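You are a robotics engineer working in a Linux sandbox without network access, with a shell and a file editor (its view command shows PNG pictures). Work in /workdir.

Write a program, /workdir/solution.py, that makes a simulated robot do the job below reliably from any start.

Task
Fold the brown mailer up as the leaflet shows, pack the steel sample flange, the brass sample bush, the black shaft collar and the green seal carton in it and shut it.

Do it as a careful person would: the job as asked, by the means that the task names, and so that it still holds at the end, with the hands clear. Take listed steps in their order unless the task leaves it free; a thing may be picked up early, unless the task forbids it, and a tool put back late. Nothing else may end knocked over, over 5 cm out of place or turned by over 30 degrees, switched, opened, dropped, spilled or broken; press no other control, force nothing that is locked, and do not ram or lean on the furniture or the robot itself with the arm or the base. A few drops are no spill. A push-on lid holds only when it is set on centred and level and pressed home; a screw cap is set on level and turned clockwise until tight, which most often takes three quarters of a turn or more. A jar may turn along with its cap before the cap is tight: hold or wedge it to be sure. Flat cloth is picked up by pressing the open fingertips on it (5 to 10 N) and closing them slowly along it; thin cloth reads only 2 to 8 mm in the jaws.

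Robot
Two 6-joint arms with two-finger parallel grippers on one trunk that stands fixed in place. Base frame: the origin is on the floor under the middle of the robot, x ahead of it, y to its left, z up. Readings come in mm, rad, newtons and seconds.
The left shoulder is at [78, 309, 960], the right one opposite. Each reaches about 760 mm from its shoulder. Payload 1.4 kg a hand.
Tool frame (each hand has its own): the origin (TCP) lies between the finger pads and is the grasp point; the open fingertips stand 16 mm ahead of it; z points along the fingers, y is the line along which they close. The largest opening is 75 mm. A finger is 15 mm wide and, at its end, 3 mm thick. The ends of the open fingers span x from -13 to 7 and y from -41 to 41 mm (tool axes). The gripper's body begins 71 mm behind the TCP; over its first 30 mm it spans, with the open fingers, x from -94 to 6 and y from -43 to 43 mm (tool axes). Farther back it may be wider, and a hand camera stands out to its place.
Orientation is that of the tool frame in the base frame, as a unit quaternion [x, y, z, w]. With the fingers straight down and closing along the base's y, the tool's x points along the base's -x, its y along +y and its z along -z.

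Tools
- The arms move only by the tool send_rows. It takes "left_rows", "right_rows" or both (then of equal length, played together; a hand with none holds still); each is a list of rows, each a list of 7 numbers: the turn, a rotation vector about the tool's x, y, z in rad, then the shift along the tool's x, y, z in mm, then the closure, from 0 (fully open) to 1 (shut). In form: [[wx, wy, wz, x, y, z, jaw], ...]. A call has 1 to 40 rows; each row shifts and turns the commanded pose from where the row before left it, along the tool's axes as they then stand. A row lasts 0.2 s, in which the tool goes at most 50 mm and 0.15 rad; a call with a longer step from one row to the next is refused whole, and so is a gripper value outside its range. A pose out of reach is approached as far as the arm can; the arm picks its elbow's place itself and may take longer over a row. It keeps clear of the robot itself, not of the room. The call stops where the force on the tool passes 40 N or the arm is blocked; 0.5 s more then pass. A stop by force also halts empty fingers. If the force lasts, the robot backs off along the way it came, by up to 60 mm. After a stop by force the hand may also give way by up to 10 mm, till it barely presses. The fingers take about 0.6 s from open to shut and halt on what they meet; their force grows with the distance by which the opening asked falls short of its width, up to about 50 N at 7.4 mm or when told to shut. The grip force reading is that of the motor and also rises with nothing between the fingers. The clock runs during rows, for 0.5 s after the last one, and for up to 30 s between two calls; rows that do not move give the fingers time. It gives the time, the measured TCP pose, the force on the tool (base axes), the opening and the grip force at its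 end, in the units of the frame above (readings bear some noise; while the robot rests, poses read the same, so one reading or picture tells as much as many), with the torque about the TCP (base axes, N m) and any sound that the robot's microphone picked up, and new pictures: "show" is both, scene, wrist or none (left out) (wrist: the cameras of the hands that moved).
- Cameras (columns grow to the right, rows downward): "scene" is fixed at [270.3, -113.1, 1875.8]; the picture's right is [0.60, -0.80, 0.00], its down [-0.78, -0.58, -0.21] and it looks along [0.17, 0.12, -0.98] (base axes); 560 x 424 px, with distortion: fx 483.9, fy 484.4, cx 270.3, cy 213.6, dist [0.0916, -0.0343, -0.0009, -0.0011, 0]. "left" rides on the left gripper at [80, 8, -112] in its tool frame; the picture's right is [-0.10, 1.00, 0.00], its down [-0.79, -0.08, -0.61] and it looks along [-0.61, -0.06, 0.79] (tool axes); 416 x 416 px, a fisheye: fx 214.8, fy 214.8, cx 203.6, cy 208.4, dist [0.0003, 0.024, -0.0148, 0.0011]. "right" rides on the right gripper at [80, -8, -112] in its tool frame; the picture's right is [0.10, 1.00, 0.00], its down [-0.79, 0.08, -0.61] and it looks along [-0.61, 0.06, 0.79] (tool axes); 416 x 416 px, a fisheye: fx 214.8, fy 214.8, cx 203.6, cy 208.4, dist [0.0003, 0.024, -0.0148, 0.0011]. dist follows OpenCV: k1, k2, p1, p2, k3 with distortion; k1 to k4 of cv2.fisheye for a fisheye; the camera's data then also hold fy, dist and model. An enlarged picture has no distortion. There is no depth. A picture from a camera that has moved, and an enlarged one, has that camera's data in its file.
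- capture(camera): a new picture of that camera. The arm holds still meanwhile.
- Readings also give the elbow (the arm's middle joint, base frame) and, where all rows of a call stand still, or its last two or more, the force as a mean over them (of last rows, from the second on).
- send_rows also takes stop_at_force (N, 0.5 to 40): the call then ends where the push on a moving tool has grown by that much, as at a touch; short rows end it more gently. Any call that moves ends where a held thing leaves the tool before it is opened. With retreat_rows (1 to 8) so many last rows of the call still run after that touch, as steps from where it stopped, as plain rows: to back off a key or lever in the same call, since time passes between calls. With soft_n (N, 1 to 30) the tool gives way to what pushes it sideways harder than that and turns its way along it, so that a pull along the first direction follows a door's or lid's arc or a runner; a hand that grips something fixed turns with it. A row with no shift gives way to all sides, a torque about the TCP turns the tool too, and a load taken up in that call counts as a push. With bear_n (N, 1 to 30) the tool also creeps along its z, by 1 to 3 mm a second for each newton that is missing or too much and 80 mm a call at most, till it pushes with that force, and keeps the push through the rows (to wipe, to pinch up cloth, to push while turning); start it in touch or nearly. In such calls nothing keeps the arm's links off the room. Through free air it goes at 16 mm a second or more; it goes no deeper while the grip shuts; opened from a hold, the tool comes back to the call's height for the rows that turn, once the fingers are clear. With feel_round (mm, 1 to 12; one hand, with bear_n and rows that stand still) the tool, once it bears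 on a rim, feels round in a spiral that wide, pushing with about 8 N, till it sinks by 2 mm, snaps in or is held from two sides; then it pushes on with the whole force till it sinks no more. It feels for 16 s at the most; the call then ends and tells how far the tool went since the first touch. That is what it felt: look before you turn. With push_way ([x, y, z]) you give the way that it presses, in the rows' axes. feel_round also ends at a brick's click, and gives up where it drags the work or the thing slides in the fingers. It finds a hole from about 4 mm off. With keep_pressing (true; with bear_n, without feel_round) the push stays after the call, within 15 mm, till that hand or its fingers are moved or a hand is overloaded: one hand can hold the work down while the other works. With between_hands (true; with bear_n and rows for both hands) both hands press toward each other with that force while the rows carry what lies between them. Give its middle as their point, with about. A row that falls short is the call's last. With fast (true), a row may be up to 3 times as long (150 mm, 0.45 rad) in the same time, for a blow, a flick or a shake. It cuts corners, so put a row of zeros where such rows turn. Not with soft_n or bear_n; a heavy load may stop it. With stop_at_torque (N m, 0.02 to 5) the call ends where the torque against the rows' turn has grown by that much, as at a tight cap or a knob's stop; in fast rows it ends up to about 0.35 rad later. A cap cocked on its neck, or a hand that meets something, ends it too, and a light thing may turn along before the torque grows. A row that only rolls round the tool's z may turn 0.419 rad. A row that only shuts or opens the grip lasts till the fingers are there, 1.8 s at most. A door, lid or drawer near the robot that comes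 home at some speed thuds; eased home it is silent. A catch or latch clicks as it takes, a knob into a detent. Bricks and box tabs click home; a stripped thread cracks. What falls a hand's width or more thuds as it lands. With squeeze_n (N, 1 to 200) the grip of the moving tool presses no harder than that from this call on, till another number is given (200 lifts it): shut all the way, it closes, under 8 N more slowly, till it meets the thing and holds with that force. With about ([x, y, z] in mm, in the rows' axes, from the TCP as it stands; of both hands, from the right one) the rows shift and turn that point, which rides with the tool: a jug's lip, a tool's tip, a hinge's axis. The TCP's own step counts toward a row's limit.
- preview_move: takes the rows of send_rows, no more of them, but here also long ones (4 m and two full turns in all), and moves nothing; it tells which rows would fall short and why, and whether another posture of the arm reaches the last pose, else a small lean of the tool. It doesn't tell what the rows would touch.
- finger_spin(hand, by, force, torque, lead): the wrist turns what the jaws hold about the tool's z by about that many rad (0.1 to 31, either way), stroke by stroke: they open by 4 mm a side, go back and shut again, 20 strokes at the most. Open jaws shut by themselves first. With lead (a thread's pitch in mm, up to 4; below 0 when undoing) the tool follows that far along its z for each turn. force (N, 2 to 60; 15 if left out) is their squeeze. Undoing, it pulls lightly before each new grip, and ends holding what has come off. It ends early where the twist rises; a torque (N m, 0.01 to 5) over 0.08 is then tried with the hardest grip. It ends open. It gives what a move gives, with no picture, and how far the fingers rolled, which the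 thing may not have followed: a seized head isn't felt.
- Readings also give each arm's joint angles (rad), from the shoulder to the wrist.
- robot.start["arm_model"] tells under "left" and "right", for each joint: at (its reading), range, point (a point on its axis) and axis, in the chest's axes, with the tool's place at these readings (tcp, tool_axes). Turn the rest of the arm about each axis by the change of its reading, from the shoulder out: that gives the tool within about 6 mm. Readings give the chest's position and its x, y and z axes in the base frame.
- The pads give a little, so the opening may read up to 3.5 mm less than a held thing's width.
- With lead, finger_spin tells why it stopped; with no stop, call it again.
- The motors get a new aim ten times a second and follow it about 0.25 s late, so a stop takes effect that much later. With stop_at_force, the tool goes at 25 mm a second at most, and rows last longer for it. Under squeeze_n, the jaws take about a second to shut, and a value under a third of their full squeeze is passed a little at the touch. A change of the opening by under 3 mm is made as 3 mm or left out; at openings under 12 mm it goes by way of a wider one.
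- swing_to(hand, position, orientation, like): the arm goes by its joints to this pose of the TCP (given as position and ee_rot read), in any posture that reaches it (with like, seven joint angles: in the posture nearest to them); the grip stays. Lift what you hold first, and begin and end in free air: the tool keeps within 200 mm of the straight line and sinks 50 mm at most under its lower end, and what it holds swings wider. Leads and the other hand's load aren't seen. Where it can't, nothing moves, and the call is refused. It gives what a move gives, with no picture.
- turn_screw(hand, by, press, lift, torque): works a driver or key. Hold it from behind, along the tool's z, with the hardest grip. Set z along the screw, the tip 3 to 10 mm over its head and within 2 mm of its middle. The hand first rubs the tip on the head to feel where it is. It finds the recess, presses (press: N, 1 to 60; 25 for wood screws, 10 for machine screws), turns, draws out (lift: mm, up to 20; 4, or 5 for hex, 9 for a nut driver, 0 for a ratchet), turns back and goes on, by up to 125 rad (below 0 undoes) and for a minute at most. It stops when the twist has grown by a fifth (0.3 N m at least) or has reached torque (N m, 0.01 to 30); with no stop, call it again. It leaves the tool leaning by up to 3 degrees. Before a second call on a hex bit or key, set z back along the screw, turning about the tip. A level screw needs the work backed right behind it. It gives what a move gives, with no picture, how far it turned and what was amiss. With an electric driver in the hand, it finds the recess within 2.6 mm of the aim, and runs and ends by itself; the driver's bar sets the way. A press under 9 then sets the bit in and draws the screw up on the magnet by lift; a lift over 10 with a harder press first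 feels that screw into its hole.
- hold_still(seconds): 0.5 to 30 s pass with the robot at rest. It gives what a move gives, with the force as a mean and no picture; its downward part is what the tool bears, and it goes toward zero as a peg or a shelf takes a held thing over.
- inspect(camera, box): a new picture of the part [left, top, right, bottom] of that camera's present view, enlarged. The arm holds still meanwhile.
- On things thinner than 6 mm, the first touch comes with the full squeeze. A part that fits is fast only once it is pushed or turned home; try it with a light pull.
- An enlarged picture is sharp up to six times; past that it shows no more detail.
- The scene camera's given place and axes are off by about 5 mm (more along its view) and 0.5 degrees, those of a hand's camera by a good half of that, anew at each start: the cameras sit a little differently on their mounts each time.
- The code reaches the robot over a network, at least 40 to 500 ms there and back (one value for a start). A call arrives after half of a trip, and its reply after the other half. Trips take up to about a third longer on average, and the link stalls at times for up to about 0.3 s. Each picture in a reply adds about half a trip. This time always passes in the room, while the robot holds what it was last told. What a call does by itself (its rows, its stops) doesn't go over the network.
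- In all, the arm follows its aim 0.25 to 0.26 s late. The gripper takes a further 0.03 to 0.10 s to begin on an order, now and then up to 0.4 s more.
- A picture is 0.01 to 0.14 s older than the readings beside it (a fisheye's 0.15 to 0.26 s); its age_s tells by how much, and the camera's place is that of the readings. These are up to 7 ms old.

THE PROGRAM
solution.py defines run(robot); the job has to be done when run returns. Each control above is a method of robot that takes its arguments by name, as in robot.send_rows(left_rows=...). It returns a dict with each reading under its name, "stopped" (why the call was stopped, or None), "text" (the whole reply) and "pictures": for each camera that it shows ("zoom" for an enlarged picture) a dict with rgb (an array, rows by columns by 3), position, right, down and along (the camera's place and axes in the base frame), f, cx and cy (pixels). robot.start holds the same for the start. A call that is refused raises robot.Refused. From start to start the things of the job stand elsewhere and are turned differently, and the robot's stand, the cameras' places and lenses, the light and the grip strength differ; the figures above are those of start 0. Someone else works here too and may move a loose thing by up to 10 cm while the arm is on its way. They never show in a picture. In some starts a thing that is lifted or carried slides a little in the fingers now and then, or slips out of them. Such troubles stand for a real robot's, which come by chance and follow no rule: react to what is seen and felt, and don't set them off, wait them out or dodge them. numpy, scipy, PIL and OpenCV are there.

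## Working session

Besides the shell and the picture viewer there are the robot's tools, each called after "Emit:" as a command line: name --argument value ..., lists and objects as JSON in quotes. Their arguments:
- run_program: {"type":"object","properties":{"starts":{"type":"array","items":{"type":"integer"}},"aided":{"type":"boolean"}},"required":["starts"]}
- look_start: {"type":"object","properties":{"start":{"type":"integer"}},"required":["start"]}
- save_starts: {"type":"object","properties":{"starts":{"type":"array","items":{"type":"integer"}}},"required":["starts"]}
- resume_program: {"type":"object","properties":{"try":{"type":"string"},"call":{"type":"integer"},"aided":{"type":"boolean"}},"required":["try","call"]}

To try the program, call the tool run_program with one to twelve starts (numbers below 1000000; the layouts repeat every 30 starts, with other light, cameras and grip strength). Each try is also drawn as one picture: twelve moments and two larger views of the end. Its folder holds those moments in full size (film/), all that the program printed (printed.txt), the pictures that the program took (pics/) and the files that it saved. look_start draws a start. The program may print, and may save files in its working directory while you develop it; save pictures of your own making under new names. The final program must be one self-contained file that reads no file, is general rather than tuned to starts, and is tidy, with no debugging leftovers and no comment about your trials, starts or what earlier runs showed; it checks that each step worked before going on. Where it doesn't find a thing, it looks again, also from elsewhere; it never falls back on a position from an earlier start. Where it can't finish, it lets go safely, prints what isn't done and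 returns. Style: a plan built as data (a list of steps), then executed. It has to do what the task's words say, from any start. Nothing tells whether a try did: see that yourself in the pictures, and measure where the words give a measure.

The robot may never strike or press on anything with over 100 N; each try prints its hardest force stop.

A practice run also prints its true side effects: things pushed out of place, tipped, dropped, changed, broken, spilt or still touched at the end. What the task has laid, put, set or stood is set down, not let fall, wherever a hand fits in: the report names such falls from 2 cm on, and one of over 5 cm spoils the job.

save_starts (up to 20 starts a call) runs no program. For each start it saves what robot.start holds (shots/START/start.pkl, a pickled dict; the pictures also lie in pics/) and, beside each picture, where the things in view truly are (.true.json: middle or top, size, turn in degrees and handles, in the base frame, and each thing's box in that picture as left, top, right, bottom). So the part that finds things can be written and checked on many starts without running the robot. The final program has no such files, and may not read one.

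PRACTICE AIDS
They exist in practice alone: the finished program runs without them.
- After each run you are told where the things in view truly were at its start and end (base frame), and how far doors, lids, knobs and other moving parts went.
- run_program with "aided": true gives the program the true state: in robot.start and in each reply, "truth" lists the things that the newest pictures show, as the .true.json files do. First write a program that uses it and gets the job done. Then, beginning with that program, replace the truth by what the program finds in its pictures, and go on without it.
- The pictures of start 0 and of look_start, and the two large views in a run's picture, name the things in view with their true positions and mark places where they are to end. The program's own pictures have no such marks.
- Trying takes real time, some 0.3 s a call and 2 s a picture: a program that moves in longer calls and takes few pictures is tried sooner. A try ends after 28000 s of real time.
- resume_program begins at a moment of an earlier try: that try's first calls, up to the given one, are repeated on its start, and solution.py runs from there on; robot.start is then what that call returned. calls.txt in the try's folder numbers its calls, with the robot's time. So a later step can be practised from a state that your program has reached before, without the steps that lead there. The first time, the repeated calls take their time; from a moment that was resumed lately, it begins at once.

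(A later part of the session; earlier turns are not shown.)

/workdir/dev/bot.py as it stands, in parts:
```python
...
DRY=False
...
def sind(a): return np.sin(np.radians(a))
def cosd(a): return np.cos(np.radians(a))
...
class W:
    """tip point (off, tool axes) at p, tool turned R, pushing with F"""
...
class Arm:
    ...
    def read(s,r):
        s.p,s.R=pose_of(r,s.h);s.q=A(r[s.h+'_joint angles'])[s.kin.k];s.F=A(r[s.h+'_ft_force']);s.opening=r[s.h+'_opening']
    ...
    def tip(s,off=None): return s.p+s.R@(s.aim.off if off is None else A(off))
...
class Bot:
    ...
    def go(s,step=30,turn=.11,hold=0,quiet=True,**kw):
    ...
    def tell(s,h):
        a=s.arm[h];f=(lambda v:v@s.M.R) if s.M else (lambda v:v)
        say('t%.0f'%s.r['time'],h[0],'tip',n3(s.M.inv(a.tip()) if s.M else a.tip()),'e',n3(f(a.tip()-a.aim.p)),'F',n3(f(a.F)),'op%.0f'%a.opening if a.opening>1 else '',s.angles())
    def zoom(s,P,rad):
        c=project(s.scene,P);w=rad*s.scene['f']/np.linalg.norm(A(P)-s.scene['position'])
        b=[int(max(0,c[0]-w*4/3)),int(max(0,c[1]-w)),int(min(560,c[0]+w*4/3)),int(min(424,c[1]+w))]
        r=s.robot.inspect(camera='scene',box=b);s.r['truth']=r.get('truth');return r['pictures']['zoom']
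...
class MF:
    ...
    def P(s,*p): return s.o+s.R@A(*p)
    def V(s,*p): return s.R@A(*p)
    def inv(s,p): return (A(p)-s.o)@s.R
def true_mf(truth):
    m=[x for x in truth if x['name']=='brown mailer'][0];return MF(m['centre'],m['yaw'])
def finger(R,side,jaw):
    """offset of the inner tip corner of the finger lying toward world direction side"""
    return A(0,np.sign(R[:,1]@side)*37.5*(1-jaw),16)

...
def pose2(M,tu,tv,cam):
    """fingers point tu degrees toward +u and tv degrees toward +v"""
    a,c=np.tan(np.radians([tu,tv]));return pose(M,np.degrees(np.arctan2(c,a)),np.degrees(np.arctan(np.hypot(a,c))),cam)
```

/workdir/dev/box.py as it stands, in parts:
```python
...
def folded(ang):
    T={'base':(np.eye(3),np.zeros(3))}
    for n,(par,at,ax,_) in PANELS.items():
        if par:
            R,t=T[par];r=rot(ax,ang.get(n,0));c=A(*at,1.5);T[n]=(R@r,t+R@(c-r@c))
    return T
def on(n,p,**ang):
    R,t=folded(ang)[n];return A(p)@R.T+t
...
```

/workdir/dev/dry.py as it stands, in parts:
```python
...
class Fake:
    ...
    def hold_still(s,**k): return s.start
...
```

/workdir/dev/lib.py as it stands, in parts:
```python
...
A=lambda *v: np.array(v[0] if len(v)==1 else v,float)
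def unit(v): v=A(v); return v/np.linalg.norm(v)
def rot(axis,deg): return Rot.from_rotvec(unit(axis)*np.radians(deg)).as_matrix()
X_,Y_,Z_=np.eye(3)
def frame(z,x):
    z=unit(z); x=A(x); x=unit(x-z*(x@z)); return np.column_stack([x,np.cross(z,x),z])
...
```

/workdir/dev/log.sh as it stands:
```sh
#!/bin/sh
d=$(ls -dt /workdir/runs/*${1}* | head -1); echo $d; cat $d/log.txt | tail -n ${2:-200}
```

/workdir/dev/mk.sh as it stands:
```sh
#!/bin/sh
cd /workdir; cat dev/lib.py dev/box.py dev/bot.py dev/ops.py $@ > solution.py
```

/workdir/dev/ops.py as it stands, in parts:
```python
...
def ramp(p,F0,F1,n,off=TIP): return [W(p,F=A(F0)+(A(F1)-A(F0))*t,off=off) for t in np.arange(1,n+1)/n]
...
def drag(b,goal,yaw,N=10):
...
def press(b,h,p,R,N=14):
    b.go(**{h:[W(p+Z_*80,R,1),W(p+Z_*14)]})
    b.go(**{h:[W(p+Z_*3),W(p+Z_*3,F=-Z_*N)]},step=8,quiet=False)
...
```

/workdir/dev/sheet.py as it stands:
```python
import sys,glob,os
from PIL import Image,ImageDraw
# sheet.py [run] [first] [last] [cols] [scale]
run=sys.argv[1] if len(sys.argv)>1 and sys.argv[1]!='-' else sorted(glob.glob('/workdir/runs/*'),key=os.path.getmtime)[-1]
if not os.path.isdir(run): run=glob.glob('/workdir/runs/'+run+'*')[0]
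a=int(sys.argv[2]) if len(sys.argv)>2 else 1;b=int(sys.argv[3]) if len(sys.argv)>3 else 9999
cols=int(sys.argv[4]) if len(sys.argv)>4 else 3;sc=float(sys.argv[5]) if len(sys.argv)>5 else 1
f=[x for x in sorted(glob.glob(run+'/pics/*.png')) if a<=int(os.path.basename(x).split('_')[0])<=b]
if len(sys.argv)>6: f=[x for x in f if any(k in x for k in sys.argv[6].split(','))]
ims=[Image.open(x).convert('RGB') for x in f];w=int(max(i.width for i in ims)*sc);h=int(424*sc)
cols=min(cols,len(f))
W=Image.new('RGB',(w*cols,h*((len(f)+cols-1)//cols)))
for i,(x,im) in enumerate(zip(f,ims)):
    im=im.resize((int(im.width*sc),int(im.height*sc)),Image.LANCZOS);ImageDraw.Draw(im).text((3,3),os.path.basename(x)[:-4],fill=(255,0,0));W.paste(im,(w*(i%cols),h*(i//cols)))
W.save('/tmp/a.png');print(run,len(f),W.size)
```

View /workdir/start0/pics/000_scene.png

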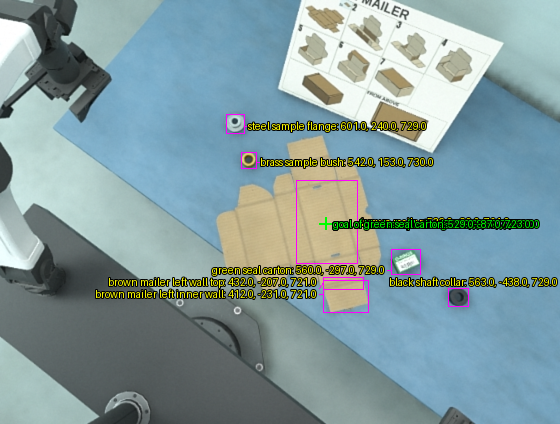

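```bash
cd /workdir; ls pics runs/003_start0 runs/003_start0/pics runs/020_start14 runs/020_start14/pics; cat runs/020_start14/log.txt; cat runs/022_start14/log.txt; cat dev/geo.py; python3 -c "
import json;d=json.load(open('shots/14/pics/000_scene.true.json'))
for t in d['things']: print(t)"; nproc; free -g
```

```text
pics:

runs/003_start0:
calls.txt
film
film.png
pics
printed.txt
solution.py

runs/003_start0/pics:
000_left.json
000_left.png
000_right.json
000_right.png
000_scene.json
000_scene.png
001_zoom.json
001_zoom.png
002_zoom.json
002_zoom.png
003_zoom.json
003_zoom.png
004_zoom.json
004_zoom.png
005_zoom.json
005_zoom.png
006_zoom.json
006_zoom.png
007_zoom.json
007_zoom.png
008_zoom.json
008_zoom.png
009_zoom.json
009_zoom.png

runs/020_start14:
calls.txt
film
film.png
log.pkl
log.txt
pics
printed.txt
solution.py

runs/020_start14/pics:
000_left.json
000_left.png
000_right.json
000_right.png
000_scene.json
000_scene.png
t9 l tip -109,-20,2 e -2,-10,-1 F -1,-0,10   @388,-35,-47
   want [399.3 -36.1] -42.0 got [388. -35.] -47.0
t18 l tip -123,66,2 e -8,-3,-1 F -3,1,10   @387,-36,-10
   want [400. -40.] 0.0 got [387. -36.] -10.0
t24 l tip 25,16,1 e -0,1,-2 F -3,3,18   @388,-37,-10
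t29 l tip 24,15,2 e -1,-0,-1 F -2,8,18   @388,-37,-10
t32 l tip 24,15,2 e -1,-0,-1 F -1,8,16  fw=60 @388,-37,-10
t35 l tip 25,16,1 e -0,1,-2 F -0,2,18  fw=45 @388,-37,-10
t38 r tip 29,-121,13 e 4,-1,1 F -1,-0,2  fw=45 @388,-37,-10
t40 r tip 33,-58,63 e 8,27,29 F -0,0,-2  fw=45 @388,-37,-10
t42 r tip 26,-90,15 e 1,8,6 F -1,1,1  fw=21 @388,-37,-10
t44 r tip 32,-36,72 e 7,32,26 F 0,-1,-1  fw=33 @388,-37,-10
t46 r tip 25,-88,29 e -0,3,0 F 0,-0,-1  fw=33 @388,-37,-10
t48 r tip 30,-26,71 e 5,30,22 F -1,-1,0  fw=33 @388,-37,-10
t50 r tip 26,-79,38 e 1,3,1 F 1,1,0  fw=33 @388,-37,-10
t52 r tip 28,-16,66 e 3,32,17 F -1,-1,1  fw=33 @388,-37,-10
t53 r tip 26,-72,42 e 1,4,-0 F 1,2,-1  fw=33 @388,-37,-10
t56 r tip 27,-13,59 e 2,26,12 F 1,-1,0  fw=33 @388,-37,-10
t57 r tip 25,-63,48 e 0,5,2 F 1,1,-1  fw=33 @388,-37,-10
t59 r tip 23,-9,51 e -2,23,7 F -2,-0,0  fw=33 @388,-37,-10
t60 r tip 21,-58,50 e -4,2,2 F 0,1,0  fw=33 @388,-37,-10
t63 r tip 21,-8,36 e -4,13,-2 F -1,-1,1  fw=33 @388,-37,-10
t64 r tip 23,-49,48 e -2,-1,-1 F 2,2,-2  fw=33 @388,-37,-10
t70 r tip 23,-49,48 e -2,-1,-1 F 2,2,-2  fw=33 @388,-37,-10
t9 l tip -108,-27,2 e -2,-11,-1 F -1,-0,9   @391,-35,-41
   want [398.5 -38.3] -38.0 got [391. -35.] -41.0
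t18 l tip -123,71,2 e -8,-2,-1 F -3,0,10   @392,-36,-4
   want [400. -40.] 8.0 got [392. -36.] -4.0
t24 l tip 25,43,0 e -0,3,-3 F -3,4,22   @392,-36,-4
14 5 10
  land fw 0.2 pen -7.5 up -0.9  P 0.9 Fn -6.7
  push fw -0.0 pen 5.9 up 0.2  P 16.2 Fn -5.7
  lift fw 4.1 pen 6.0 up 1.5  P 13.6 Fn 3.5
  lift fw 10.9 pen 5.3 up 2.4  P 15.1 Fn 5.5
  lift fw 13.3 pen 4.9 up 2.8  P 14.5 Fn 6.3
  lift fw 14.8 pen 5.2 up 3.2  P 14.5 Fn 5.2
  lift fw 14.9 pen 5.2 up 3.2  P 14.5 Fn 5.5
20 5 10
  land fw -0.0 pen -6.3 up -0.5  P 1.0 Fn -5.5
  push fw -0.0 pen 6.9 up 0.2  P 21.8 Fn -6.4
   !! stopped in row 2 (right hand): the arm was blocked; the commanded pose is now the measured one
  lift fw 1.1 pen -5.5 up 2.0  P 0.1 Fn 0.5
  lift fw 0.2 pen 102.1 up 29.9  P 10.4 Fn 0.4
10 5 10
  land fw -0.0 pen 6.2 up 2.3  P 0.2 Fn -3.8
  push fw -0.0 pen 84.6 up 9.2  P 1.0 Fn 0.1
   !! right hand out of reach, approached as far as the arm can: row 7 (row 7: the arm would meet the other arm; short by 8.0 mm and 0.0 rad)
import sys,pickle,re
sys.path.insert(0,'/workdir/dev')
from lib import *
from scipy.spatial import cKDTree
def box(x,y,z,d=8):
    g=[np.linspace(a,b,max(2,int(abs(b-a)/d)+1)) for a,b in(x,y,z)]
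    P=np.stack(np.meshgrid(*g,indexing='ij'),-1)
    m=np.ones(P.shape[:3],bool);m[1:-1,1:-1,1:-1]=False
    return P[m]
def cyl(a,b,r,d=8):
    a,b=A(a),A(b);z=unit(b-a);R=frame(z,X_ if abs(z[0])<.8 else Y_);o=[]
    for t in np.linspace(0,1,max(2,int(np.linalg.norm(b-a)/d)+1)):
        for rr in ([r] if 0<t<1 else [r,r*.5]):
            for p in np.linspace(0,6.283,max(4,int(6.283*rr/d)),endpoint=False): o.append(a+t*(b-a)+rr*(R[:,0]*np.cos(p)+R[:,1]*np.sin(p)))
    return np.array(o)
def fingers(jaw,d=3):
    o=[];g=37.5*(1-jaw)
    for z in np.arange(16,-54,-d):
        x0=np.interp(-z,[-16,5,26,39,46,60],[-6,-23,-42,-62,-90,-90]);x1=np.interp(-z,[-16,10,45],[6,8,13]);t=np.interp(-z,[-16,5,20,48],[3,7,12,24])
        x2=min(x1,np.interp(-z,[-16,10,53],[6,8,13]))
        for x in np.linspace(x0,x2,max(2,int((x2-x0)/d)+1)):
            for y in(g,min(g+t,48)): o+=[(x,y,z),(x,-y,z)]
    return np.array(o)
def hand(h,jaw):
    s=1 if h=='left' else -1
    return {'fing':fingers(jaw),'body':box((-90,12),(-48,48),(-88,-53)),'motor':cyl((-44,0,-88),(-44,0,-135),30),
            'cam':box((68,92),(8*s-12,8*s+12),(-124,-100)),'stick':cyl((0,8*s,-95),(75,8*s,-115),6)}
def arm(h,K,q,jaw):
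    p,R,J,P=K.fk(q,True);Wx=J[3:].T
    o={k:p+v@R.T for k,v in hand(h,jaw).items()}
    c5=p+R@A(-44,0,-166)
    o['j5']=cyl(c5-Wx[4]*40,c5+Wx[4]*40,30)
    o['l4']=cyl(P[4],P[4]+(P[3]-c5),25)
    o['j4']=cyl(P[3]-Wx[3]*35,P[3]+Wx[3]*35,30)
    o['fore']=cyl(P[2],P[3],32,12)
    return o
def gap(a,b):
    best=(1e9,)
    for k,u in a.items():
        T=cKDTree(u)
        for l,v in b.items():
            d=T.query(v,distance_upper_bound=min(best[0],300))[0].min()
            if d<best[0]: best=(d,k,l)
    return best
st=pickle.load(open('/workdir/shots/25/start.pkl','rb'))
K={h:Kin(st['arm_model'][h],A(st['chest position'])) for h in('left','right')}
def posed(h,p,R,jaw):
    q,e=K[h].ik(A(p),R);return arm(h,K[h],q,jaw)
if __name__=='__main__':
    P=pickle.load(open('/workdir/runs/013_start25/probe.pkl','rb'));res=[]
    for i,(pl,Rl,jl,pr,Rr,jr,t) in enumerate(P):
        m=re.search(r'\(row (\d+): ([^;]*); short by ([\d.]+)',t)
        if not(m and int(m[1])>1): continue
        p=pr[int(m[1])-1]+unit(pr[0]-pr[1])*float(m[3]);b=posed('right',p,Rr,jr)
        if i<80:
            g=gap(posed('left',pl,Rl,jl),b);res.append((round(g[0]),*g[1:],round(np.linalg.norm(p-pl))))
        else:
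            k=min(b,key=lambda k:b[k][:,0].min());x=b[k][b[k][:,0].argmin()]
            k2=min((k for k in b if k!='fore'),key=lambda k:b[k][:,0].min());x2=b[k2][b[k2][:,0].argmin()]
            print(k2,x2.round(),'tcp',p.round())
    print(sorted(res))
{'name': 'brown mailer', 'centre': [414.0, -15.0, 721.0], 'size': [186.0, 103.0, 3.0], 'yaw': -84.0, 'tilt': 0, 'foot_top_z': [720.0, 723.0], 'box': [180, 230, 265, 279]}
{'name': 'steel sample flange', 'centre': [363.0, 288.0, 729.0], 'size': [48.0, 48.0, 19.0], 'yaw': -167.0, 'tilt': 0, 'foot_top_z': [720.0, 739.0], 'box': [70, 259, 95, 282]}
{'name': 'brown mailer inside', 'top': [418.0, -15.0, 723.0], 'size': [142.0, 76.0], 'yaw': -84.0}
{'name': 'brass sample bush', 'centre': [500.0, 265.0, 730.0], 'size': [34.0, 34.0, 20.0], 'yaw': 93.0, 'tilt': 0, 'foot_top_z': [720.0, 740.0]}
{'name': 'black shaft collar', 'centre': [505.0, -233.0, 729.0], 'size': [40.0, 40.0, 18.0], 'yaw': 64.0, 'tilt': 0, 'foot_top_z': [720.0, 738.0], 'box': [311, 210, 328, 229]}
{'name': 'green seal carton', 'centre': [566.0, -346.0, 729.0], 'size': [56.0, 38.0, 19.0], 'yaw': -19.0, 'tilt': 0, 'foot_top_z': [720.0, 739.0], 'box': [356, 183, 380, 212]}
{'name': 'brown mailer left front ear', 'centre': [324.0, 89.0, 721.0], 'handles': [[326.0, 106.0, 721.0]], 'moves': 'turns', 'axis': [0.99, 0.1, 0.0], 'pivot': [324.0, 66.0, 721.0], 'now': -0.0, 'shut_open': [90.0, 0.0], 'box': [160, 280, 182, 305]}
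{'name': 'brown mailer left outer wall', 'centre': [402.0, 107.0, 721.0], 'moves': 'turns', 'axis': [0.99, 0.1, 0.0], 'pivot': [405.0, 78.0, 721.0], 'now': -0.0, 'shut_open': [90.0, 0.0], 'box': [153, 234, 181, 281]}
{'name': 'brown mailer left wall top', 'centre': [398.0, 139.0, 721.0], 'moves': 'turns', 'axis': [0.99, 0.1, 0.0], 'pivot': [399.0, 135.0, 721.0], 'now': -0.0, 'shut_open': [90.0, 0.0], 'box': [151, 240, 155, 279]}
{'name': 'brown mailer left inner wall', 'centre': [395.0, 170.0, 721.0], 'handles': [[393.0, 191.0, 721.0]], 'moves': 'turns', 'axis': [0.99, 0.1, 0.0], 'pivot': [398.0, 142.0, 721.0], 'now': -0.0, 'shut_open': [90.0, 0.0], 'box': [125, 240, 152, 279]}
{'name': 'brown mailer front wall', 'centre': [334.0, -23.0, 721.0], 'moves': 'turns', 'axis': [-0.1, 0.99, 0.0], 'pivot': [363.0, -20.0, 721.0], 'now': 0.0, 'shut_open': [90.0, 0.0], 'box': [181, 274, 265, 305]}
{'name': 'brown mailer left back ear', 'centre': [481.0, 105.0, 721.0], 'handles': [[476.0, 121.0, 721.0]], 'moves': 'turns', 'axis': [0.99, 0.1, 0.0], 'pivot': [486.0, 83.0, 721.0], 'now': 0.0, 'shut_open': [90.0, 0.0], 'box': [170, 211, 183, 234]}
{'name': 'brown mailer back wall', 'centre': [494.0, -7.0, 721.0], 'moves': 'turns', 'axis': [0.1, -0.99, 0.0], 'pivot': [465.0, -10.0, 721.0], 'now': -0.0, 'shut_open': [90.0, 0.0], 'box': [182, 206, 261, 234]}
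{'name': 'brown mailer right front ear', 'centre': [347.0, -135.0, 721.0], 'handles': [[352.0, -151.0, 721.0]], 'moves': 'turns', 'axis': [-0.99, -0.1, 0.0], 'pivot': [342.0, -113.0, 721.0], 'now': -0.0, 'shut_open': [90.0, 0.0], 'box': [263, 275, 285, 299]}
{'name': 'brown mailer left lid wing', 'centre': [563.0, 104.0, 721.0], 'handles': [[571.0, 125.0, 721.0]], 'moves': 'turns', 'axis': [0.99, 0.1, 0.0], 'pivot': [563.0, 83.0, 721.0], 'now': 0.0, 'shut_open': [90.0, 0.0], 'box': [165, 174, 186, 210]}
{'name': 'brown mailer right outer wall', 'centre': [427.0, -137.0, 721.0], 'moves': 'turns', 'axis': [-0.99, -0.1, 0.0], 'pivot': [424.0, -108.0, 721.0], 'now': -0.0, 'shut_open': [90.0, 0.0], 'box': [262, 228, 290, 275]}
2
               total        used        free      shared  buff/cache   available
Mem:               3           0           3           0           0           3
Swap:              0           0           0
```

```bash
cd /workdir; python3 dev/sheet.py 003 1 9 3 0.8; cp /tmp/a.png /tmp/b.png; cat runs/020_start14/calls.txt | head -20; cat runs/020_start14/printed.txt | head
```

```text
/workdir/runs/003_start0 9 (1344, 1017)
1 4.4 s send_rows
2 9.3 s send_rows
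3 10.9 s send_rows
4 12.9 s send_rows
5 17.8 s send_rows
6 19.4 s send_rows
7 21.8 s send_rows
8 23.8 s send_rows
9 25.6 s send_rows
10 27.0 s send_rows
11 29.4 s send_rows
12 32.5 s send_rows
13 35.1 s send_rows
14 38.1 s send_rows
15 40.5 s send_rows
16 41.7 s send_rows
17 44.5 s send_rows
18 45.7 s send_rows
19 48.3 s send_rows
20 49.6 s send_rows
```

View /tmp/b.png

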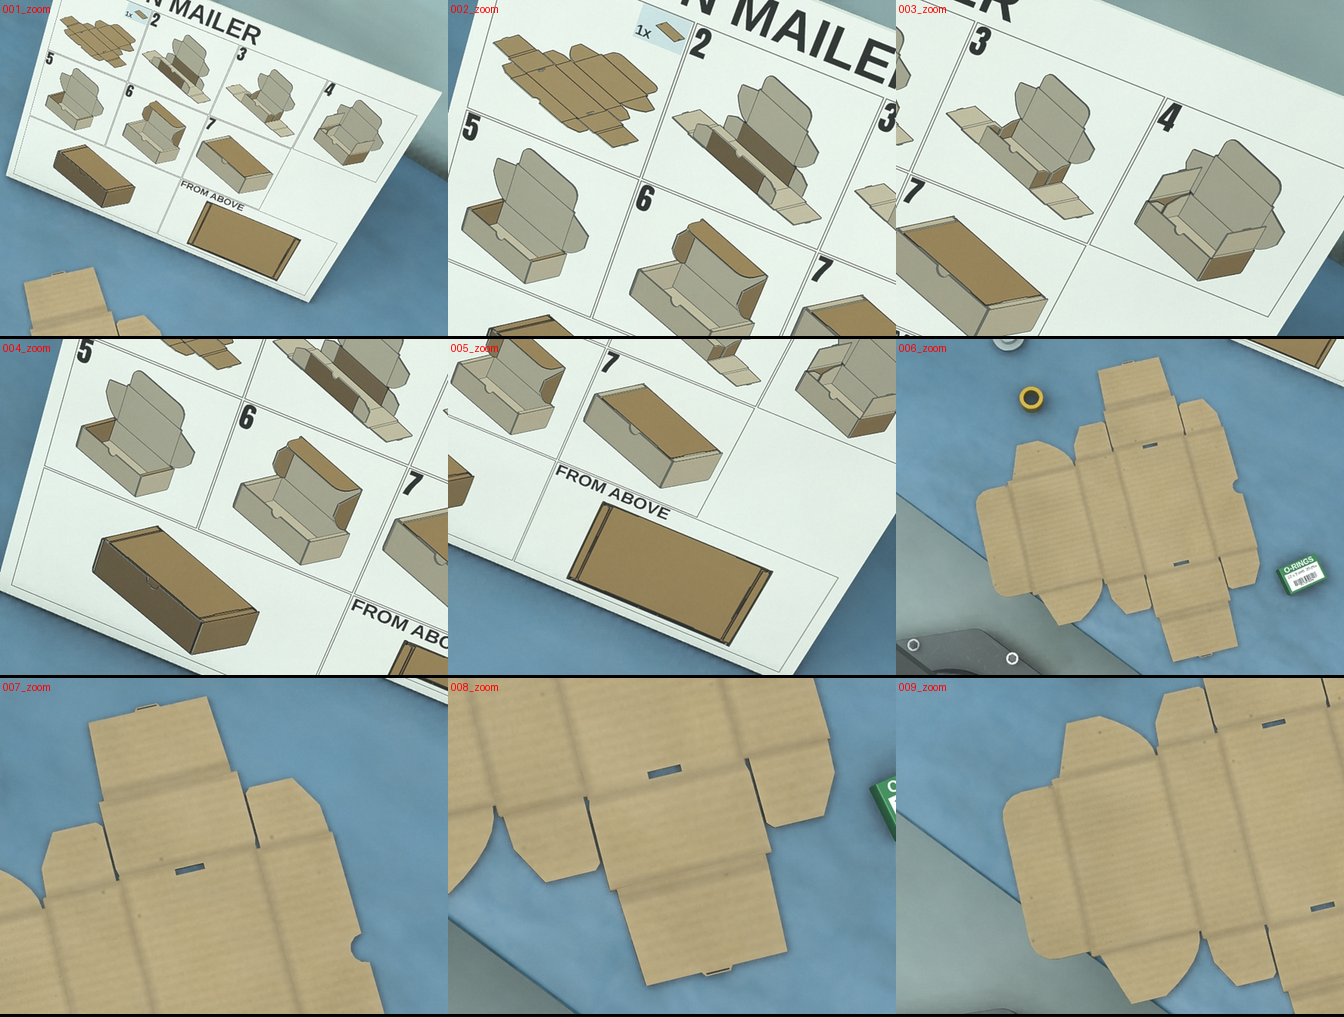

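```bash
cd /workdir
python3 - <<'E'
s=open('/workdir/dev/bot.py').read()
s=s.replace("""    def inv(s,p): return (A(p)-s.o)@s.R
""","""    def inv(s,p): return (A(p)-s.o)@s.R
    def turned(s,axis,deg,about):
        m=MF(s.o,s.yaw);m.R=s.R@rot(axis,deg);m.o=s.P(about)-m.R@A(about);return m
    def moved(s,*d):
        m=MF(s.o,s.yaw);m.R=s.R;m.o=s.P(*d);return m
""")
open('/workdir/dev/bot.py','w').write(s)
E
cat >> dev/ops.py <<'E'
TCP=A(0,0,0)
def held(M,name,pt,z,x,jaw=None,F=(0,0,0),back=0,**ang):
    R,t=folded(ang)[name];Rt=M.R@R@frame(z,x)
    return W(M.P(R@A(*pt,1.5)+t)-Rt[:,2]*back,Rt,jaw,F,TCP,**ang)
def jaw_for(mm): return 1-mm/75
def flap_lift(b,top=28,push=7.5,gap=7):
    M=b.M;h='left';a=b.L;d=M.V(0,-1,0);R=pose2(M,5,-10,180);off=finger(R,-d,0);e0=M.P(0,260.5,0);p=e0-d*gap;o=b.R.aim
    g=lambda w,k=0,quiet=True,**kw:b.go(left=w,right=W(o.p,F=A(0,0,o.F[2])-d*k*.4),quiet=quiet or h,**kw)
    b.go(left=[W(p+Z_*60,R,0,off=off),W(p+Z_*14,off=off)])
    b.go(left=[W(p,off=off),W(p,F=-Z_*2,off=off)],step=8,quiet=False)
    p=a.tip()+d*(gap+3)
    g(ramp(p,d*3-Z_*3,d*push-Z_*2,3,off),push,quiet=False,hold=1,step=3)
    sh=a.tip()-e0;arc=[]
    for th in np.linspace(0,top,9)[1:]:
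        k=min(1,th/15);ang=dict(bw=th,lid=14*k,flap=6*k);q=on('flap',(0,260.5,0),**ang);t=unit(A(0,51.5,1.5)-q)
        arc.append(W(M.P(q)+sh,F=M.V(t*push+np.cross(t,X_)*1.9*k),off=off,**ang))
    g(arc[:4],push,step=12,quiet=False);g(arc[4:],push,step=12,quiet=False)
    p=a.tip()
    g([W(p,off=off),W(p-d*70+Z_*10,off=off,bw=top-15,lid=0,flap=0)],step=20,quiet=False)
def flap_grip(b):
    M=b.M;R=pose2(M,0,-55,180);off=finger(R,-Z_,0);bw=b.ang.get('bw',13)+.72*b.ang.get('lid',0)
    b.go(left=[W(M.P(0,300,90),R,0,off=off),W(M.P(0,290,12),off=off),W(M.P(0,228,14),off=off)],step=20,quiet=False)
    w=held(M,'flap',(0,240),-Y_,-X_,.75,bw=bw+5,lid=0,flap=15)
    b.go(left=w,step=10,quiet=False);b.go(left=W(jaw=1,off=TCP),hold=2,quiet=False)
    return bw+5
def back_up(b,a0,top=95):
    M=b.M
    def at(a,lid,T=3): return held(M,'flap',(0,240),-Y_,-X_,F=M.V(0,cosd(a),sind(a))*T+M.V(0,-sind(a),cosd(a))*lid*.25,bw=a,lid=lid,flap=np.interp(a,[20,60],[15,-8]))
    for t in (45,70,top):
        b.go(left=[at(a,10) for a in np.linspace(a0,t,5)[1:]],quiet=False,hold=1,step=20);a0=t
    b.go(left=held(M,'flap',(0,240),-Y_,-X_,bw=top-15,lid=0,flap=0),quiet=False,hold=1,step=20)
    return top-15
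def front_up(b,bw,tilt=40,U=40,tops=(70,90,103)):
    M=b.M
    b.go(right=[W(b.R.tip()),W(b.R.tip()+M.V(0,-30,50)),W(M.P(U,-170,170))])
    Ms=[M.turned(X_,-t,(0,51.5,0)) for t in np.linspace(0,tilt,5)[1:]]
    b.go(left=[held(m,'flap',(0,240),-Y_,-X_,bw=bw) for m in Ms],quiet=False,step=20)
    g=lambda m,a,jaw,**k:held(m,'fw',(U,-85),Y_,-X_,jaw,fw=a,**k)
    b.go(right=[g(Ms[-1],0,.2,back=70),g(Ms[-1],0,.2)],step=20,quiet=False)
    b.go(right=g(Ms[-1],0,1),hold=2,quiet=False)
    b.go(left=W(jaw=.5,off=TCP),hold=1);b.go(left=[held(Ms[-1],'flap',(0,240),-Y_,-X_,bw=bw,back=60),W(M.P(0,260,230))])
    b.go(right=[g(m,tilt-t,1,F=-Z_*5*(1-t/tilt)) for m,t in zip(Ms[-2::-1]+[M],np.linspace(tilt,0,5)[1:])],step=10,quiet=False);a0=tilt
    for t in tops:
        b.go(right=[g(M,a,1,F=-Z_*6) for a in np.linspace(a0,t,4)[1:]],quiet=False,hold=1);a0=t
    b.go(right=g(M,a0-15,1,F=-Z_*2),quiet=False)
    b.go(right=g(M,a0-15,.7),hold=2,quiet=False)
    b.go(right=g(M,a0-15,.7,back=70),quiet=False)
E
cat > dev/t10.py <<'E'
def run(robot):
    b=Bot(robot);M=b.M=true_mf(robot.start['truth'])
    drag(b,(410,-50),5);M=b.M
    press(b,'right',M.P(10,22,0),pose2(M,10,35,180),16)
    flap_lift(b);b.zoom(M.P(0,80,30),240);b.tell('left')
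    if b.ang.get('bw',0)+b.ang.get('lid',0)<5 and not DRY: return
    a=flap_grip(b)
    bw=back_up(b,a);b.zoom(M.P(0,30,50),220);b.tell('left')
    front_up(b,bw)
    b.zoom(M.P(0,30,50),220);b.tell('left')
E
python3 dev/dry.py dev/t10.py 14; sh dev/mk.sh dev/t10.py
```

```text
  l+r guard 197 hands 99 table 25 minx 175 joint 0.13    <<<<
  l+r guard 201 hands 99 table 13 minx 229 joint 1.06  
  l+r guard 191 hands 99 table 13 minx 267 joint 1.06  
   want [403.8 -42.5] -39.5 got [403.8 -42.5] -39.5
  l+r guard 190 hands 99 table 25 minx 273 joint 0.99  
  l+r guard 200 hands 99 table 13 minx 204 joint 0.94  
  l+r guard 190 hands 99 table 13 minx 241 joint 0.94  
   want [410. -50.] 5.0 got [410. -50.] 5.0
  r guard 152 hands 95 table 22 minx 309 joint 1.02  
  r guard 165 hands 99 table 11 minx 288 joint 1.02  
  l guard 194 hands 99 table 27 minx 263 joint 0.97  
  l guard 241 hands 99 table 13 minx 279 joint 1.09  
  l+r guard 203 hands 99 table 11 minx 284 joint 1.02  
  l+r guard 197 hands 99 table 11 minx 289 joint 0.86  
  l+r guard 184 hands 99 table 11 minx 289 joint 0.69  
  l+r guard 194 hands 99 table 11 minx 277 joint 0.67  
  l guard 291 hands 99 table 16 minx 281 joint 0.58  
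  l guard 316 hands 99 table 36 minx 294 joint 0.54 l.flap:6 
  l guard 322 hands 99 table 56 minx 294 joint 0.54 l.flap:-1 
  l guard 241 hands 99 table 74 minx 287 joint 0.63 l.flap:-1 
  l guard 157 hands 99 table 156 minx 300 joint 0.55 l.flap:-1 
   UNREACHABLE left [406.8 -12.9 908.8] 53 [2.35, 0.88, 0.23, 0.0, 1.53, 1.3]
   UNREACHABLE left [407.6 -23.  907.5] 87 [2.32, 0.96, 0.4, 0.02, 1.49, 1.27]
   UNREACHABLE left [408.5 -33.1 906.2] 88 [2.29, 0.95, 0.4, 0.09, 1.45, 1.24]
  l guard 46 hands 34 table 178 minx 307 joint 0.00 l.flap:-1   <<<<
   UNREACHABLE left [407.1 -16.4 906.4] 84 [2.33, 0.96, 0.4, 0.0, 1.5, 1.29]
  l guard 77 hands 57 table 185 minx 307 joint 0.00 l.flap:-1   <<<<
  r guard 118 hands 93 table 11 minx 296 joint 0.50 l.flap:-1 
  l guard 294 hands 99 table 117 minx 290 joint 0.51 l.flap:4 
  r guard 359 hands 99 table 61 minx 366 joint 0.51  
  r guard 359 hands 99 table 84 minx 366 joint 0.67  
  l guard 359 hands 99 table 103 minx 290 joint 0.68  
  l guard 376 hands 99 table 116 minx 285 joint 0.39  
  r guard 460 hands 99 table 18 minx 371 joint 0.66 r.fw:-1 r.rfe:6 
  r guard 394 hands 99 table 20 minx 363 joint 0.75 r.fw:-1 r.rfe:6 
  r guard 326 hands 99 table 31 minx 359 joint 0.59 r.fw:-1 r.rfe:6 
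  r guard 281 hands 99 table 32 minx 357 joint 0.38 r.fw:-1 r.rfe:6 
  r guard 301 hands 99 table 33 minx 361 joint 0.47 r.fw:-1 r.rfe:6 
  r guard 334 hands 99 table 33 minx 364 joint 0.61  
  r guard 332 hands 99 table 57 minx 365 joint 0.42  
```

```bash
cd /workdir; sed -i "s/(0,240),-Y_,-X_/(0,240),ZF,-X_/g; s/^TCP=A(0,0,0)/TCP=A(0,0,0);ZF=A(sind(25),-cosd(25),0)/; s/R=pose2(M,0,-55,180);off/R=held(M,'flap',(0,240),ZF,-X_,flap=35).R;off/" dev/ops.py; python3 dev/dry.py dev/t10.py 14 | tail -22; sh dev/mk.sh dev/t10.py
```

```text
  l+r guard 184 hands 99 table 11 minx 289 joint 0.69  
  l+r guard 194 hands 99 table 11 minx 277 joint 0.67  
  l guard 291 hands 99 table 13 minx 233 joint 0.53  
  l guard 323 hands 99 table 34 minx 252 joint 0.54 l.flap:6 
  l guard 329 hands 99 table 50 minx 255 joint 0.55 l.flap:-1 
  l guard 240 hands 99 table 68 minx 258 joint 0.55 l.flap:-1 
  l guard 149 hands 99 table 154 minx 268 joint 0.83 l.flap:-1 
  l guard 22 hands 52 table 180 minx 272 joint 0.36 l.flap:-1 
  l guard 53 hands 63 table 182 minx 265 joint 0.53 l.flap:-1 
  r guard 115 hands 93 table 11 minx 296 joint 0.50 l.flap:-1 
  l guard 287 hands 99 table 113 minx 248 joint 0.58 l.flap:1 
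  r guard 373 hands 99 table 61 minx 366 joint 0.51  
  r guard 373 hands 99 table 84 minx 366 joint 0.67  
  l guard 373 hands 99 table 101 minx 248 joint 0.58  
  l guard 399 hands 99 table 118 minx 219 joint 0.53  
  r guard 465 hands 99 table 18 minx 371 joint 0.66 r.fw:-1 r.rfe:6 
  r guard 405 hands 99 table 20 minx 363 joint 0.75 r.fw:-1 r.rfe:6 
  r guard 340 hands 99 table 31 minx 359 joint 0.59 r.fw:-1 r.rfe:6 
  r guard 298 hands 99 table 32 minx 357 joint 0.38 r.fw:-1 r.rfe:6 
  r guard 316 hands 99 table 33 minx 361 joint 0.47 r.fw:-1 r.rfe:6 
  r guard 348 hands 99 table 33 minx 364 joint 0.61  
  r guard 346 hands 99 table 57 minx 365 joint 0.42  
```

```bash
cd /workdir; sed -i "s/M.P(10,22,0),pose2(M,10,35,180)/M.P(20,22,0),pose2(M,-5,45,180)/" dev/t10.py; python3 dev/dry.py dev/t10.py 14 | tail -28 | head -16; sh dev/mk.sh dev/t10.py
```

```text
  r guard 180 hands 99 table 19 minx 333 joint 0.76  
  r guard 187 hands 99 table 8 minx 335 joint 0.76 r.base:5 
  l guard 216 hands 99 table 27 minx 263 joint 0.97 r.base:5 
  l guard 256 hands 99 table 13 minx 279 joint 1.09 r.base:5 
  l+r guard 220 hands 99 table 8 minx 284 joint 0.76 r.base:5 
  l+r guard 215 hands 99 table 8 minx 293 joint 0.76 r.base:5 
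  l+r guard 201 hands 99 table 8 minx 292 joint 0.69 r.base:5 
  l+r guard 212 hands 99 table 8 minx 277 joint 0.67 r.base:5 
  l guard 311 hands 99 table 13 minx 233 joint 0.53 r.base:5 
  l guard 345 hands 99 table 34 minx 252 joint 0.54 l.flap:6 r.base:5 
  l guard 350 hands 99 table 50 minx 255 joint 0.55 l.flap:-1 r.base:5 
  l guard 262 hands 99 table 68 minx 258 joint 0.55 l.flap:-1 r.base:5 
  l guard 168 hands 99 table 154 minx 268 joint 0.83 l.flap:-1 r.base:5 
  l guard 34 hands 74 table 180 minx 272 joint 0.36 l.flap:-1 r.base:5 
  l guard 68 hands 81 table 182 minx 265 joint 0.53 l.flap:-1 r.base:5 
  r guard 136 hands 99 table 8 minx 340 joint 0.04 l.flap:-1 r.base:5   <<<<
```

Emit:
run_program --starts '[14]' --aided true

```text
start 14: the program ran to its end; ended at 80 s after 37 calls; force stops 0; side effects: none; picture: runs/023_start14/film.png
truly, at the start (base frame, mm): brown mailer middle [414.0, -15.0, 721.0], turned -84.0 degrees; steel sample flange middle [363.0, 288.0, 729.0], turned -167.0 degrees; brown mailer inside top [418.0, -15.0, 723.0], turned -84.0 degrees; brass sample bush middle [500.0, 265.0, 730.0], turned 93.0 degrees; black shaft collar middle [505.0, -233.0, 729.0], turned 64.0 degrees; green seal carton middle [566.0, -346.0, 729.0], turned -19.0 degrees; brown mailer left front ear middle [324.0, 89.0, 721.0], turned to -0.0 degrees (shut 90.0, open 0.0); brown mailer left outer wall middle [402.0, 107.0, 721.0], turned to -0.0 degrees (shut 90.0, open 0.0); brown mailer left wall top middle [398.0, 139.0, 721.0], turned to -0.0 degrees (shut 90.0, open 0.0); brown mailer left inner wall middle [395.0, 170.0, 721.0], turned to -0.0 degrees (shut 90.0, open 0.0); brown mailer front wall middle [334.0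, -23.0, 721.0], turned to 0.0 degrees (shut 90.0, open 0.0); brown mailer left back ear middle [481.0, 105.0, 721.0], turned to 0.0 degrees (shut 90.0, open 0.0); brown mailer back wall middle [494.0, -7.0, 721.0], turned to -0.0 degrees (shut 90.0, open 0.0); brown mailer right front ear middle [347.0, -135.0, 721.0], turned to -0.0 degrees (shut 90.0, open 0.0); brown mailer left lid wing middle [563.0, 104.0, 721.0], turned to 0.0 degrees (shut 90.0, open 0.0); brown mailer right outer wall middle [427.0, -137.0, 721.0], turned to -0.0 degrees (shut 90.0, open 0.0)
truly, at the end (base frame, mm): brown mailer middle [405.0, -41.0, 721.0], turned -2.0 degrees; steel sample flange middle [363.0, 288.0, 729.0], turned -167.0 degrees; brown mailer inside top [405.0, -37.0, 723.0], turned -2.0 degrees; brass sample bush middle [500.0, 265.0, 730.0], turned 93.0 degrees; black shaft collar middle [519.0, -245.0, 729.0], turned 49.0 degrees; green seal carton middle [566.0, -346.0, 729.0], turned -19.0 degrees; brown mailer front wall middle [401.0, -121.0, 722.0], turned to 0.0 degrees (shut 90.0, open 0.0); brown mailer right front ear middle [514.0, -125.0, 722.0], turned to 0.5 degrees (shut 90.0, open 0.0); brown mailer right outer wall middle [527.0, -46.0, 722.0], turned to 0.0 degrees (shut 90.0, open 0.0); brown mailer tuck flap middle [413.0, 138.0, 851.0], turned to -1.4 degrees (shut 90.0, open 0.0); brown mailer right wall top middle [560.0, -48.0, 722.0], turned to 0.0 degrees (shut 90.0, open 0.0); brown mailer back wall middle [408.0, 34.0, 738.0], turned to 35.0 degrees (shut 90.0, open 0.0); brown mailer right back ear middle [520.0, 28.0, 738.0], turned to 0.7 degrees (shut 90.0, open 0.0); brown mailer right inner wall middle [591.0, -49.0, 722.0], turned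 to -0.0 degrees (shut 90.0, open 0.0); brown mailer left front ear middle [289.0, -115.0, 722.0], turned to 0.3 degrees (shut 90.0, open 0.0); brown mailer lid middle [411.0, 90.0, 793.0], turned to 15.2 degrees (shut 90.0, open 0.0)
truly, parts that move: brown mailer left front ear turns from 90 (shut) to 0 (open) degrees: -0 at the start, -0 to 0.3 on the way, 0.3 at the end; brown mailer left outer wall turns from 90 (shut) to 0 (open) degrees: -0 at the start, -0 to 0.6 on the way, 0.5 at the end; brown mailer left wall top turns from 90 (shut) to 0 (open) degrees: -0 at the start, -0 to -0 on the way, -0 at the end; brown mailer left inner wall turns from 90 (shut) to 0 (open) degrees: -0 at the start, -0 to -0 on the way, -0 at the end; brown mailer front wall turns from 90 (shut) to 0 (open) degrees: 0 at the start, 0 to 0.4 on the way, 0 at the end; brown mailer left back ear turns from 90 (shut) to 0 (open) degrees: 0 at the start, 0 to 0.4 on the way, 0.4 at the end; brown mailer back wall turns from 90 (shut) to 0 (open) degrees: -0 at the start, -0.1 to 86.3 on the way, 35 at the end; brown mailer right front ear turns from 90 (shut) to 0 (open) degrees: -0 at the start, -0 to 0.5 on the way, 0.5 at the end
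```

```bash
cd /workdir; sh dev/log.sh
```

```text
/workdir/runs/023_start14
t9 l tip -102,-19,2 e -1,-10,-1 F -1,-0,10   @406,-38,-38
   want [403.8 -42.5] -39.5 got [406. -38.] -38.0
t18 l tip -114,75,2 e -8,-2,-1 F -2,1,10   @411,-43,-2
   want [410. -50.] 5.0 got [411. -43.] -2.0
t24 r tip 21,23,-2 e 1,1,-5 F -2,-1,16   @411,-43,-2
t27 l tip -1,268,-0 e -1,1,-0 F -2,-0,6 op75  @411,-43,-2
t30 l tip -3,258,-0 e -2,-0,0 F -0,7,5 op75  @411,-43,-2
t32 l tip -2,236,90 e 1,-2,3 F -1,7,1 op75 flap=6 bw=12 lid=18 @411,-43,-2
t34 l tip -1,193,131 e 2,-17,-1 F 0,3,0 op75 flap=6 bw=10 lid=44 @411,-43,-2
t36 l tip -2,265,141 e -1,2,-0 F 2,-1,-0 op75 lid=14 @411,-43,-2
t36 l tip -2,265,141 e -1,2,-0 F 2,-1,-0 op75 lid=14 @411,-43,-2
t41 l tip -2,227,14 e -2,-1,0 F 1,1,-1 op75 lid=14 @411,-43,-2
t42 l tip 1,232,58 e 1,1,1 F -1,-1,0 op18 lid=21 @411,-43,-2
t44 l tip 2,231,60 e 2,1,2 F 0,-1,0 op2 flap=7 lid=22 @411,-43,-2
t46 l tip -3,169,146 e -3,2,-4 F 1,-2,-6 op2 flap=-3 bw=33 lid=27 @410,-42,-1
t48 l tip -2,103,180 e -2,5,-3 F -1,2,-3 op2 flap=-10 bw=60 lid=24 @410,-41,-1
t51 l tip -1,23,186 e -1,7,-1 F -1,5,-3 op2 flap=-11 bw=86 lid=23 @410,-41,-1
t53 l tip -1,92,183 e -1,8,-4 F 2,-0,0 op2 flap=-4 bw=64 lid=23 @410,-41,-1
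t53 l tip -1,92,183 e -1,8,-4 F 2,-0,0 op2 flap=-4 bw=64 lid=23 @410,-41,-1
t59 l tip -2,200,120 e -2,3,-2 F 0,-1,0 op2 flap=-2 lid=15 bw=36 @405,-43,-3 tilt8
t62 r tip 37,-52,88 e -3,1,-1 F 1,-1,1 op60 flap=-2 lid=15 bw=36 @405,-43,-3 tilt8
t64 r tip 37,-51,85 e -3,1,-4 F 0,0,0  flap=-2 lid=15 bw=36 @405,-43,-3 tilt8
t69 r tip 37,-83,12 e -3,-6,-11 F -3,1,2  bw=35 @405,-43,-3
t72 r tip 34,-71,18 e -6,-8,-15 F -2,-1,0  bw=35 @405,-43,-3
t74 r tip 36,-55,20 e -4,-3,-16 F -3,-3,0  bw=35 @405,-43,-3
t76 r tip 38,-44,21 e -2,-0,-14 F -2,-4,0  bw=35 @405,-41,-2
t77 r tip 39,-53,29 e -1,-0,-6 F 2,2,-1  bw=35 @405,-41,-2
t78 r tip 39,-53,31 e -1,0,-4 F 1,0,-2 op22 bw=35 @405,-41,-2
t80 r tip 38,-54,105 e -2,1,-0 F -0,1,-2 op22 bw=35 lid=15 @405,-41,-2
t80 l tip 4,262,233 e 4,2,3 F 0,1,-0 op37 bw=35 lid=15 @405,-41,-2
```

```bash
cd /workdir; cat > dev/t11.py <<'E'
def run(robot):
    b=Bot(robot,'023')
    if DRY: b.M=MF((405,-41),-2);b.ang=dict(bw=35,lid=15)
    else: b.M=true_mf(robot.capture(camera='scene')['truth'])
    M=b.M
    b.go(right=W(M.P(20,-20,100),pose2(M,-5,45,180),1))
    press(b,'right',M.P(20,15,0),pose2(M,-5,45,180),16)
    R=pose2(M,15,-60,180)
    def at(a,F=0): return W(M.P(0,51.5+172*cosd(a),172*sind(a)),F=M.V(0,-sind(a),cosd(a))*F,bw=a-15,lid=15)
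    b.go(left=[W(M.P(0,290,170),R,1),W(M.P(0,260,100)),at(32)],quiet=False)
    for t in (70,90,105,120):
        b.go(left=[at(a,2) for a in np.arange(40,t+1,5)],hold=1,quiet=False)
        if not DRY: b.r=robot.hold_still(seconds=3);b.tell('left')
        for u in (t-15,t-30): b.go(left=[at(a) for a in (u+10,u+5,u)],hold=1,quiet=False)
        b.go(left=[at(a) for a in np.arange(t-35,31,-5)],hold=1,quiet=False)
        if not DRY: b.r=robot.hold_still(seconds=6);b.tell('left')
E
python3 dev/dry.py dev/t11.py 14 | tail -12; sh dev/mk.sh dev/t11.py
```

```text
  l guard 203 hands 97 table 102 minx 301 joint 0.50 l.flap:-1 r.base:5 
  l guard 228 hands 99 table 158 minx 299 joint 0.58 l.flap:-1 r.base:5 
  l guard 265 hands 99 table 140 minx 299 joint 0.53 l.flap:-1 r.base:5 
  l guard 301 hands 99 table 90 minx 307 joint 0.49 l.flap:-1 r.base:5 
  l guard 158 hands 69 table 102 minx 301 joint 0.50 l.flap:-1 r.base:5 
  l guard 184 hands 78 table 161 minx 297 joint 0.64 l.flap:-1 r.base:5 
  l guard 228 hands 99 table 158 minx 299 joint 0.58 l.flap:-1 r.base:5 
  l guard 265 hands 99 table 90 minx 299 joint 0.49 l.flap:-1 r.base:5 
  l guard 114 hands 46 table 102 minx 298 joint 0.50 l.lid:7 l.flap:-1 r.base:5 
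  l guard 139 hands 53 table 147 minx 296 joint 0.71 l.flap:-1 r.base:5 
  l guard 184 hands 78 table 161 minx 297 joint 0.64 l.flap:-1 r.base:5 
  l guard 228 hands 99 table 90 minx 299 joint 0.49 l.flap:-1 r.base:5 
```

Emit:
resume_program --try "023_start14" --call 37 --aided true

```text
start 14: the program ran to its end; ended at 168 s after 29 calls; force stops 0; side effects: sample box is still touched; picture: runs/024_start14/film.png
truly, at the start (base frame, mm): brown mailer middle [414.0, -15.0, 721.0], turned -84.0 degrees; steel sample flange middle [363.0, 288.0, 729.0], turned -167.0 degrees; brown mailer inside top [418.0, -15.0, 723.0], turned -84.0 degrees; brass sample bush middle [500.0, 265.0, 730.0], turned 93.0 degrees; black shaft collar middle [505.0, -233.0, 729.0], turned 64.0 degrees; green seal carton middle [566.0, -346.0, 729.0], turned -19.0 degrees; brown mailer left front ear middle [324.0, 89.0, 721.0], turned to -0.0 degrees (shut 90.0, open 0.0); brown mailer left outer wall middle [402.0, 107.0, 721.0], turned to -0.0 degrees (shut 90.0, open 0.0); brown mailer left wall top middle [398.0, 139.0, 721.0], turned to -0.0 degrees (shut 90.0, open 0.0); brown mailer left inner wall middle [395.0, 170.0, 721.0], turned to -0.0 degrees (shut 90.0, open 0.0); brown mailer front wall middle [334.0, -23.0, 721.0], turned to 0.0 degrees (shut 90.0, open 0.0); brown mailer left back ear middle [481.0, 105.0, 721.0], turned to 0.0 degrees (shut 90.0, open 0.0); brown mailer back wall middle [494.0, -7.0, 721.0], turned to -0.0 degrees (shut 90.0, open 0.0); brown mailer right front ear middle [347.0, -135.0, 721.0], turned to -0.0 degrees (shut 90.0, open 0.0); brown mailer left lid wing middle [563.0, 104.0, 721.0], turned to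 0.0 degrees (shut 90.0, open 0.0); brown mailer right outer wall middle [427.0, -137.0, 721.0], turned to -0.0 degrees (shut 90.0, open 0.0)
truly, at the end (base frame, mm): brown mailer middle [405.0, -41.0, 721.0], turned -3.0 degrees; steel sample flange middle [363.0, 288.0, 729.0], turned -167.0 degrees; brown mailer inside top [405.0, -37.0, 723.0], turned -3.0 degrees; brass sample bush middle [500.0, 265.0, 730.0], turned 93.0 degrees; black shaft collar middle [519.0, -245.0, 729.0], turned 49.0 degrees; green seal carton middle [566.0, -346.0, 729.0], turned -19.0 degrees; brown mailer back wall middle [408.0, 28.0, 745.0], turned to 53.2 degrees (shut 90.0, open 0.0); brown mailer front wall middle [402.0, -121.0, 722.0], turned to 0.0 degrees (shut 90.0, open 0.0); brown mailer right outer wall middle [528.0, -46.0, 722.0], turned to 0.0 degrees (shut 90.0, open 0.0); brown mailer tuck flap middle [411.0, 83.0, 887.0], turned to 0.4 degrees (shut 90.0, open 0.0); brown mailer lid middle [410.0, 61.0, 816.0], turned to 19.4 degrees (shut 90.0, open 0.0); brown mailer right back ear middle [520.0, 22.0, 744.0], turned to 0.7 degrees (shut 90.0, open 0.0); brown mailer right front ear middle [514.0, -125.0, 722.0], turned to 0.4 degrees (shut 90.0, open 0.0); brown mailer right wall top middle [560.0, -47.0, 722.0], turned to 0.0 degrees (shut 90.0, open 0.0); brown mailer left lid wing middle [307.0, 65.0, 816.0], turned to 0.4 degrees (shut 90.0, open 0.0); brown mailer left outer wall middle [283.0, -35.0, 722.0], turned to 0.4 degrees (shut 90.0, open 0.0)
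truly, parts that move: brown mailer left front ear turns from 90 (shut) to 0 (open) degrees: -0 at the start, -0 to 0.3 on the way, 0.3 at the end; brown mailer left outer wall turns from 90 (shut) to 0 (open) degrees: -0 at the start, -0 to 0.6 on the way, 0.4 at the end; brown mailer left wall top turns from 90 (shut) to 0 (open) degrees: -0 at the start, -0 to -0 on the way, -0 at the end; brown mailer left inner wall turns from 90 (shut) to 0 (open) degrees: -0 at the start, -0 to -0 on the way, -0 at the end; brown mailer front wall turns from 90 (shut) to 0 (open) degrees: 0 at the start, 0 to 0.4 on the way, 0 at the end; brown mailer left back ear turns from 90 (shut) to 0 (open) degrees: 0 at the start, 0 to 0.4 on the way, 0.4 at the end; brown mailer back wall turns from 90 (shut) to 0 (open) degrees: -0 at the start, -0.1 to 99.6 on the way, 53.2 at the end; brown mailer right front ear turns from 90 (shut) to 0 (open) degrees: -0 at the start, -0 to 0.5 on the way, 0.4 at the end
```

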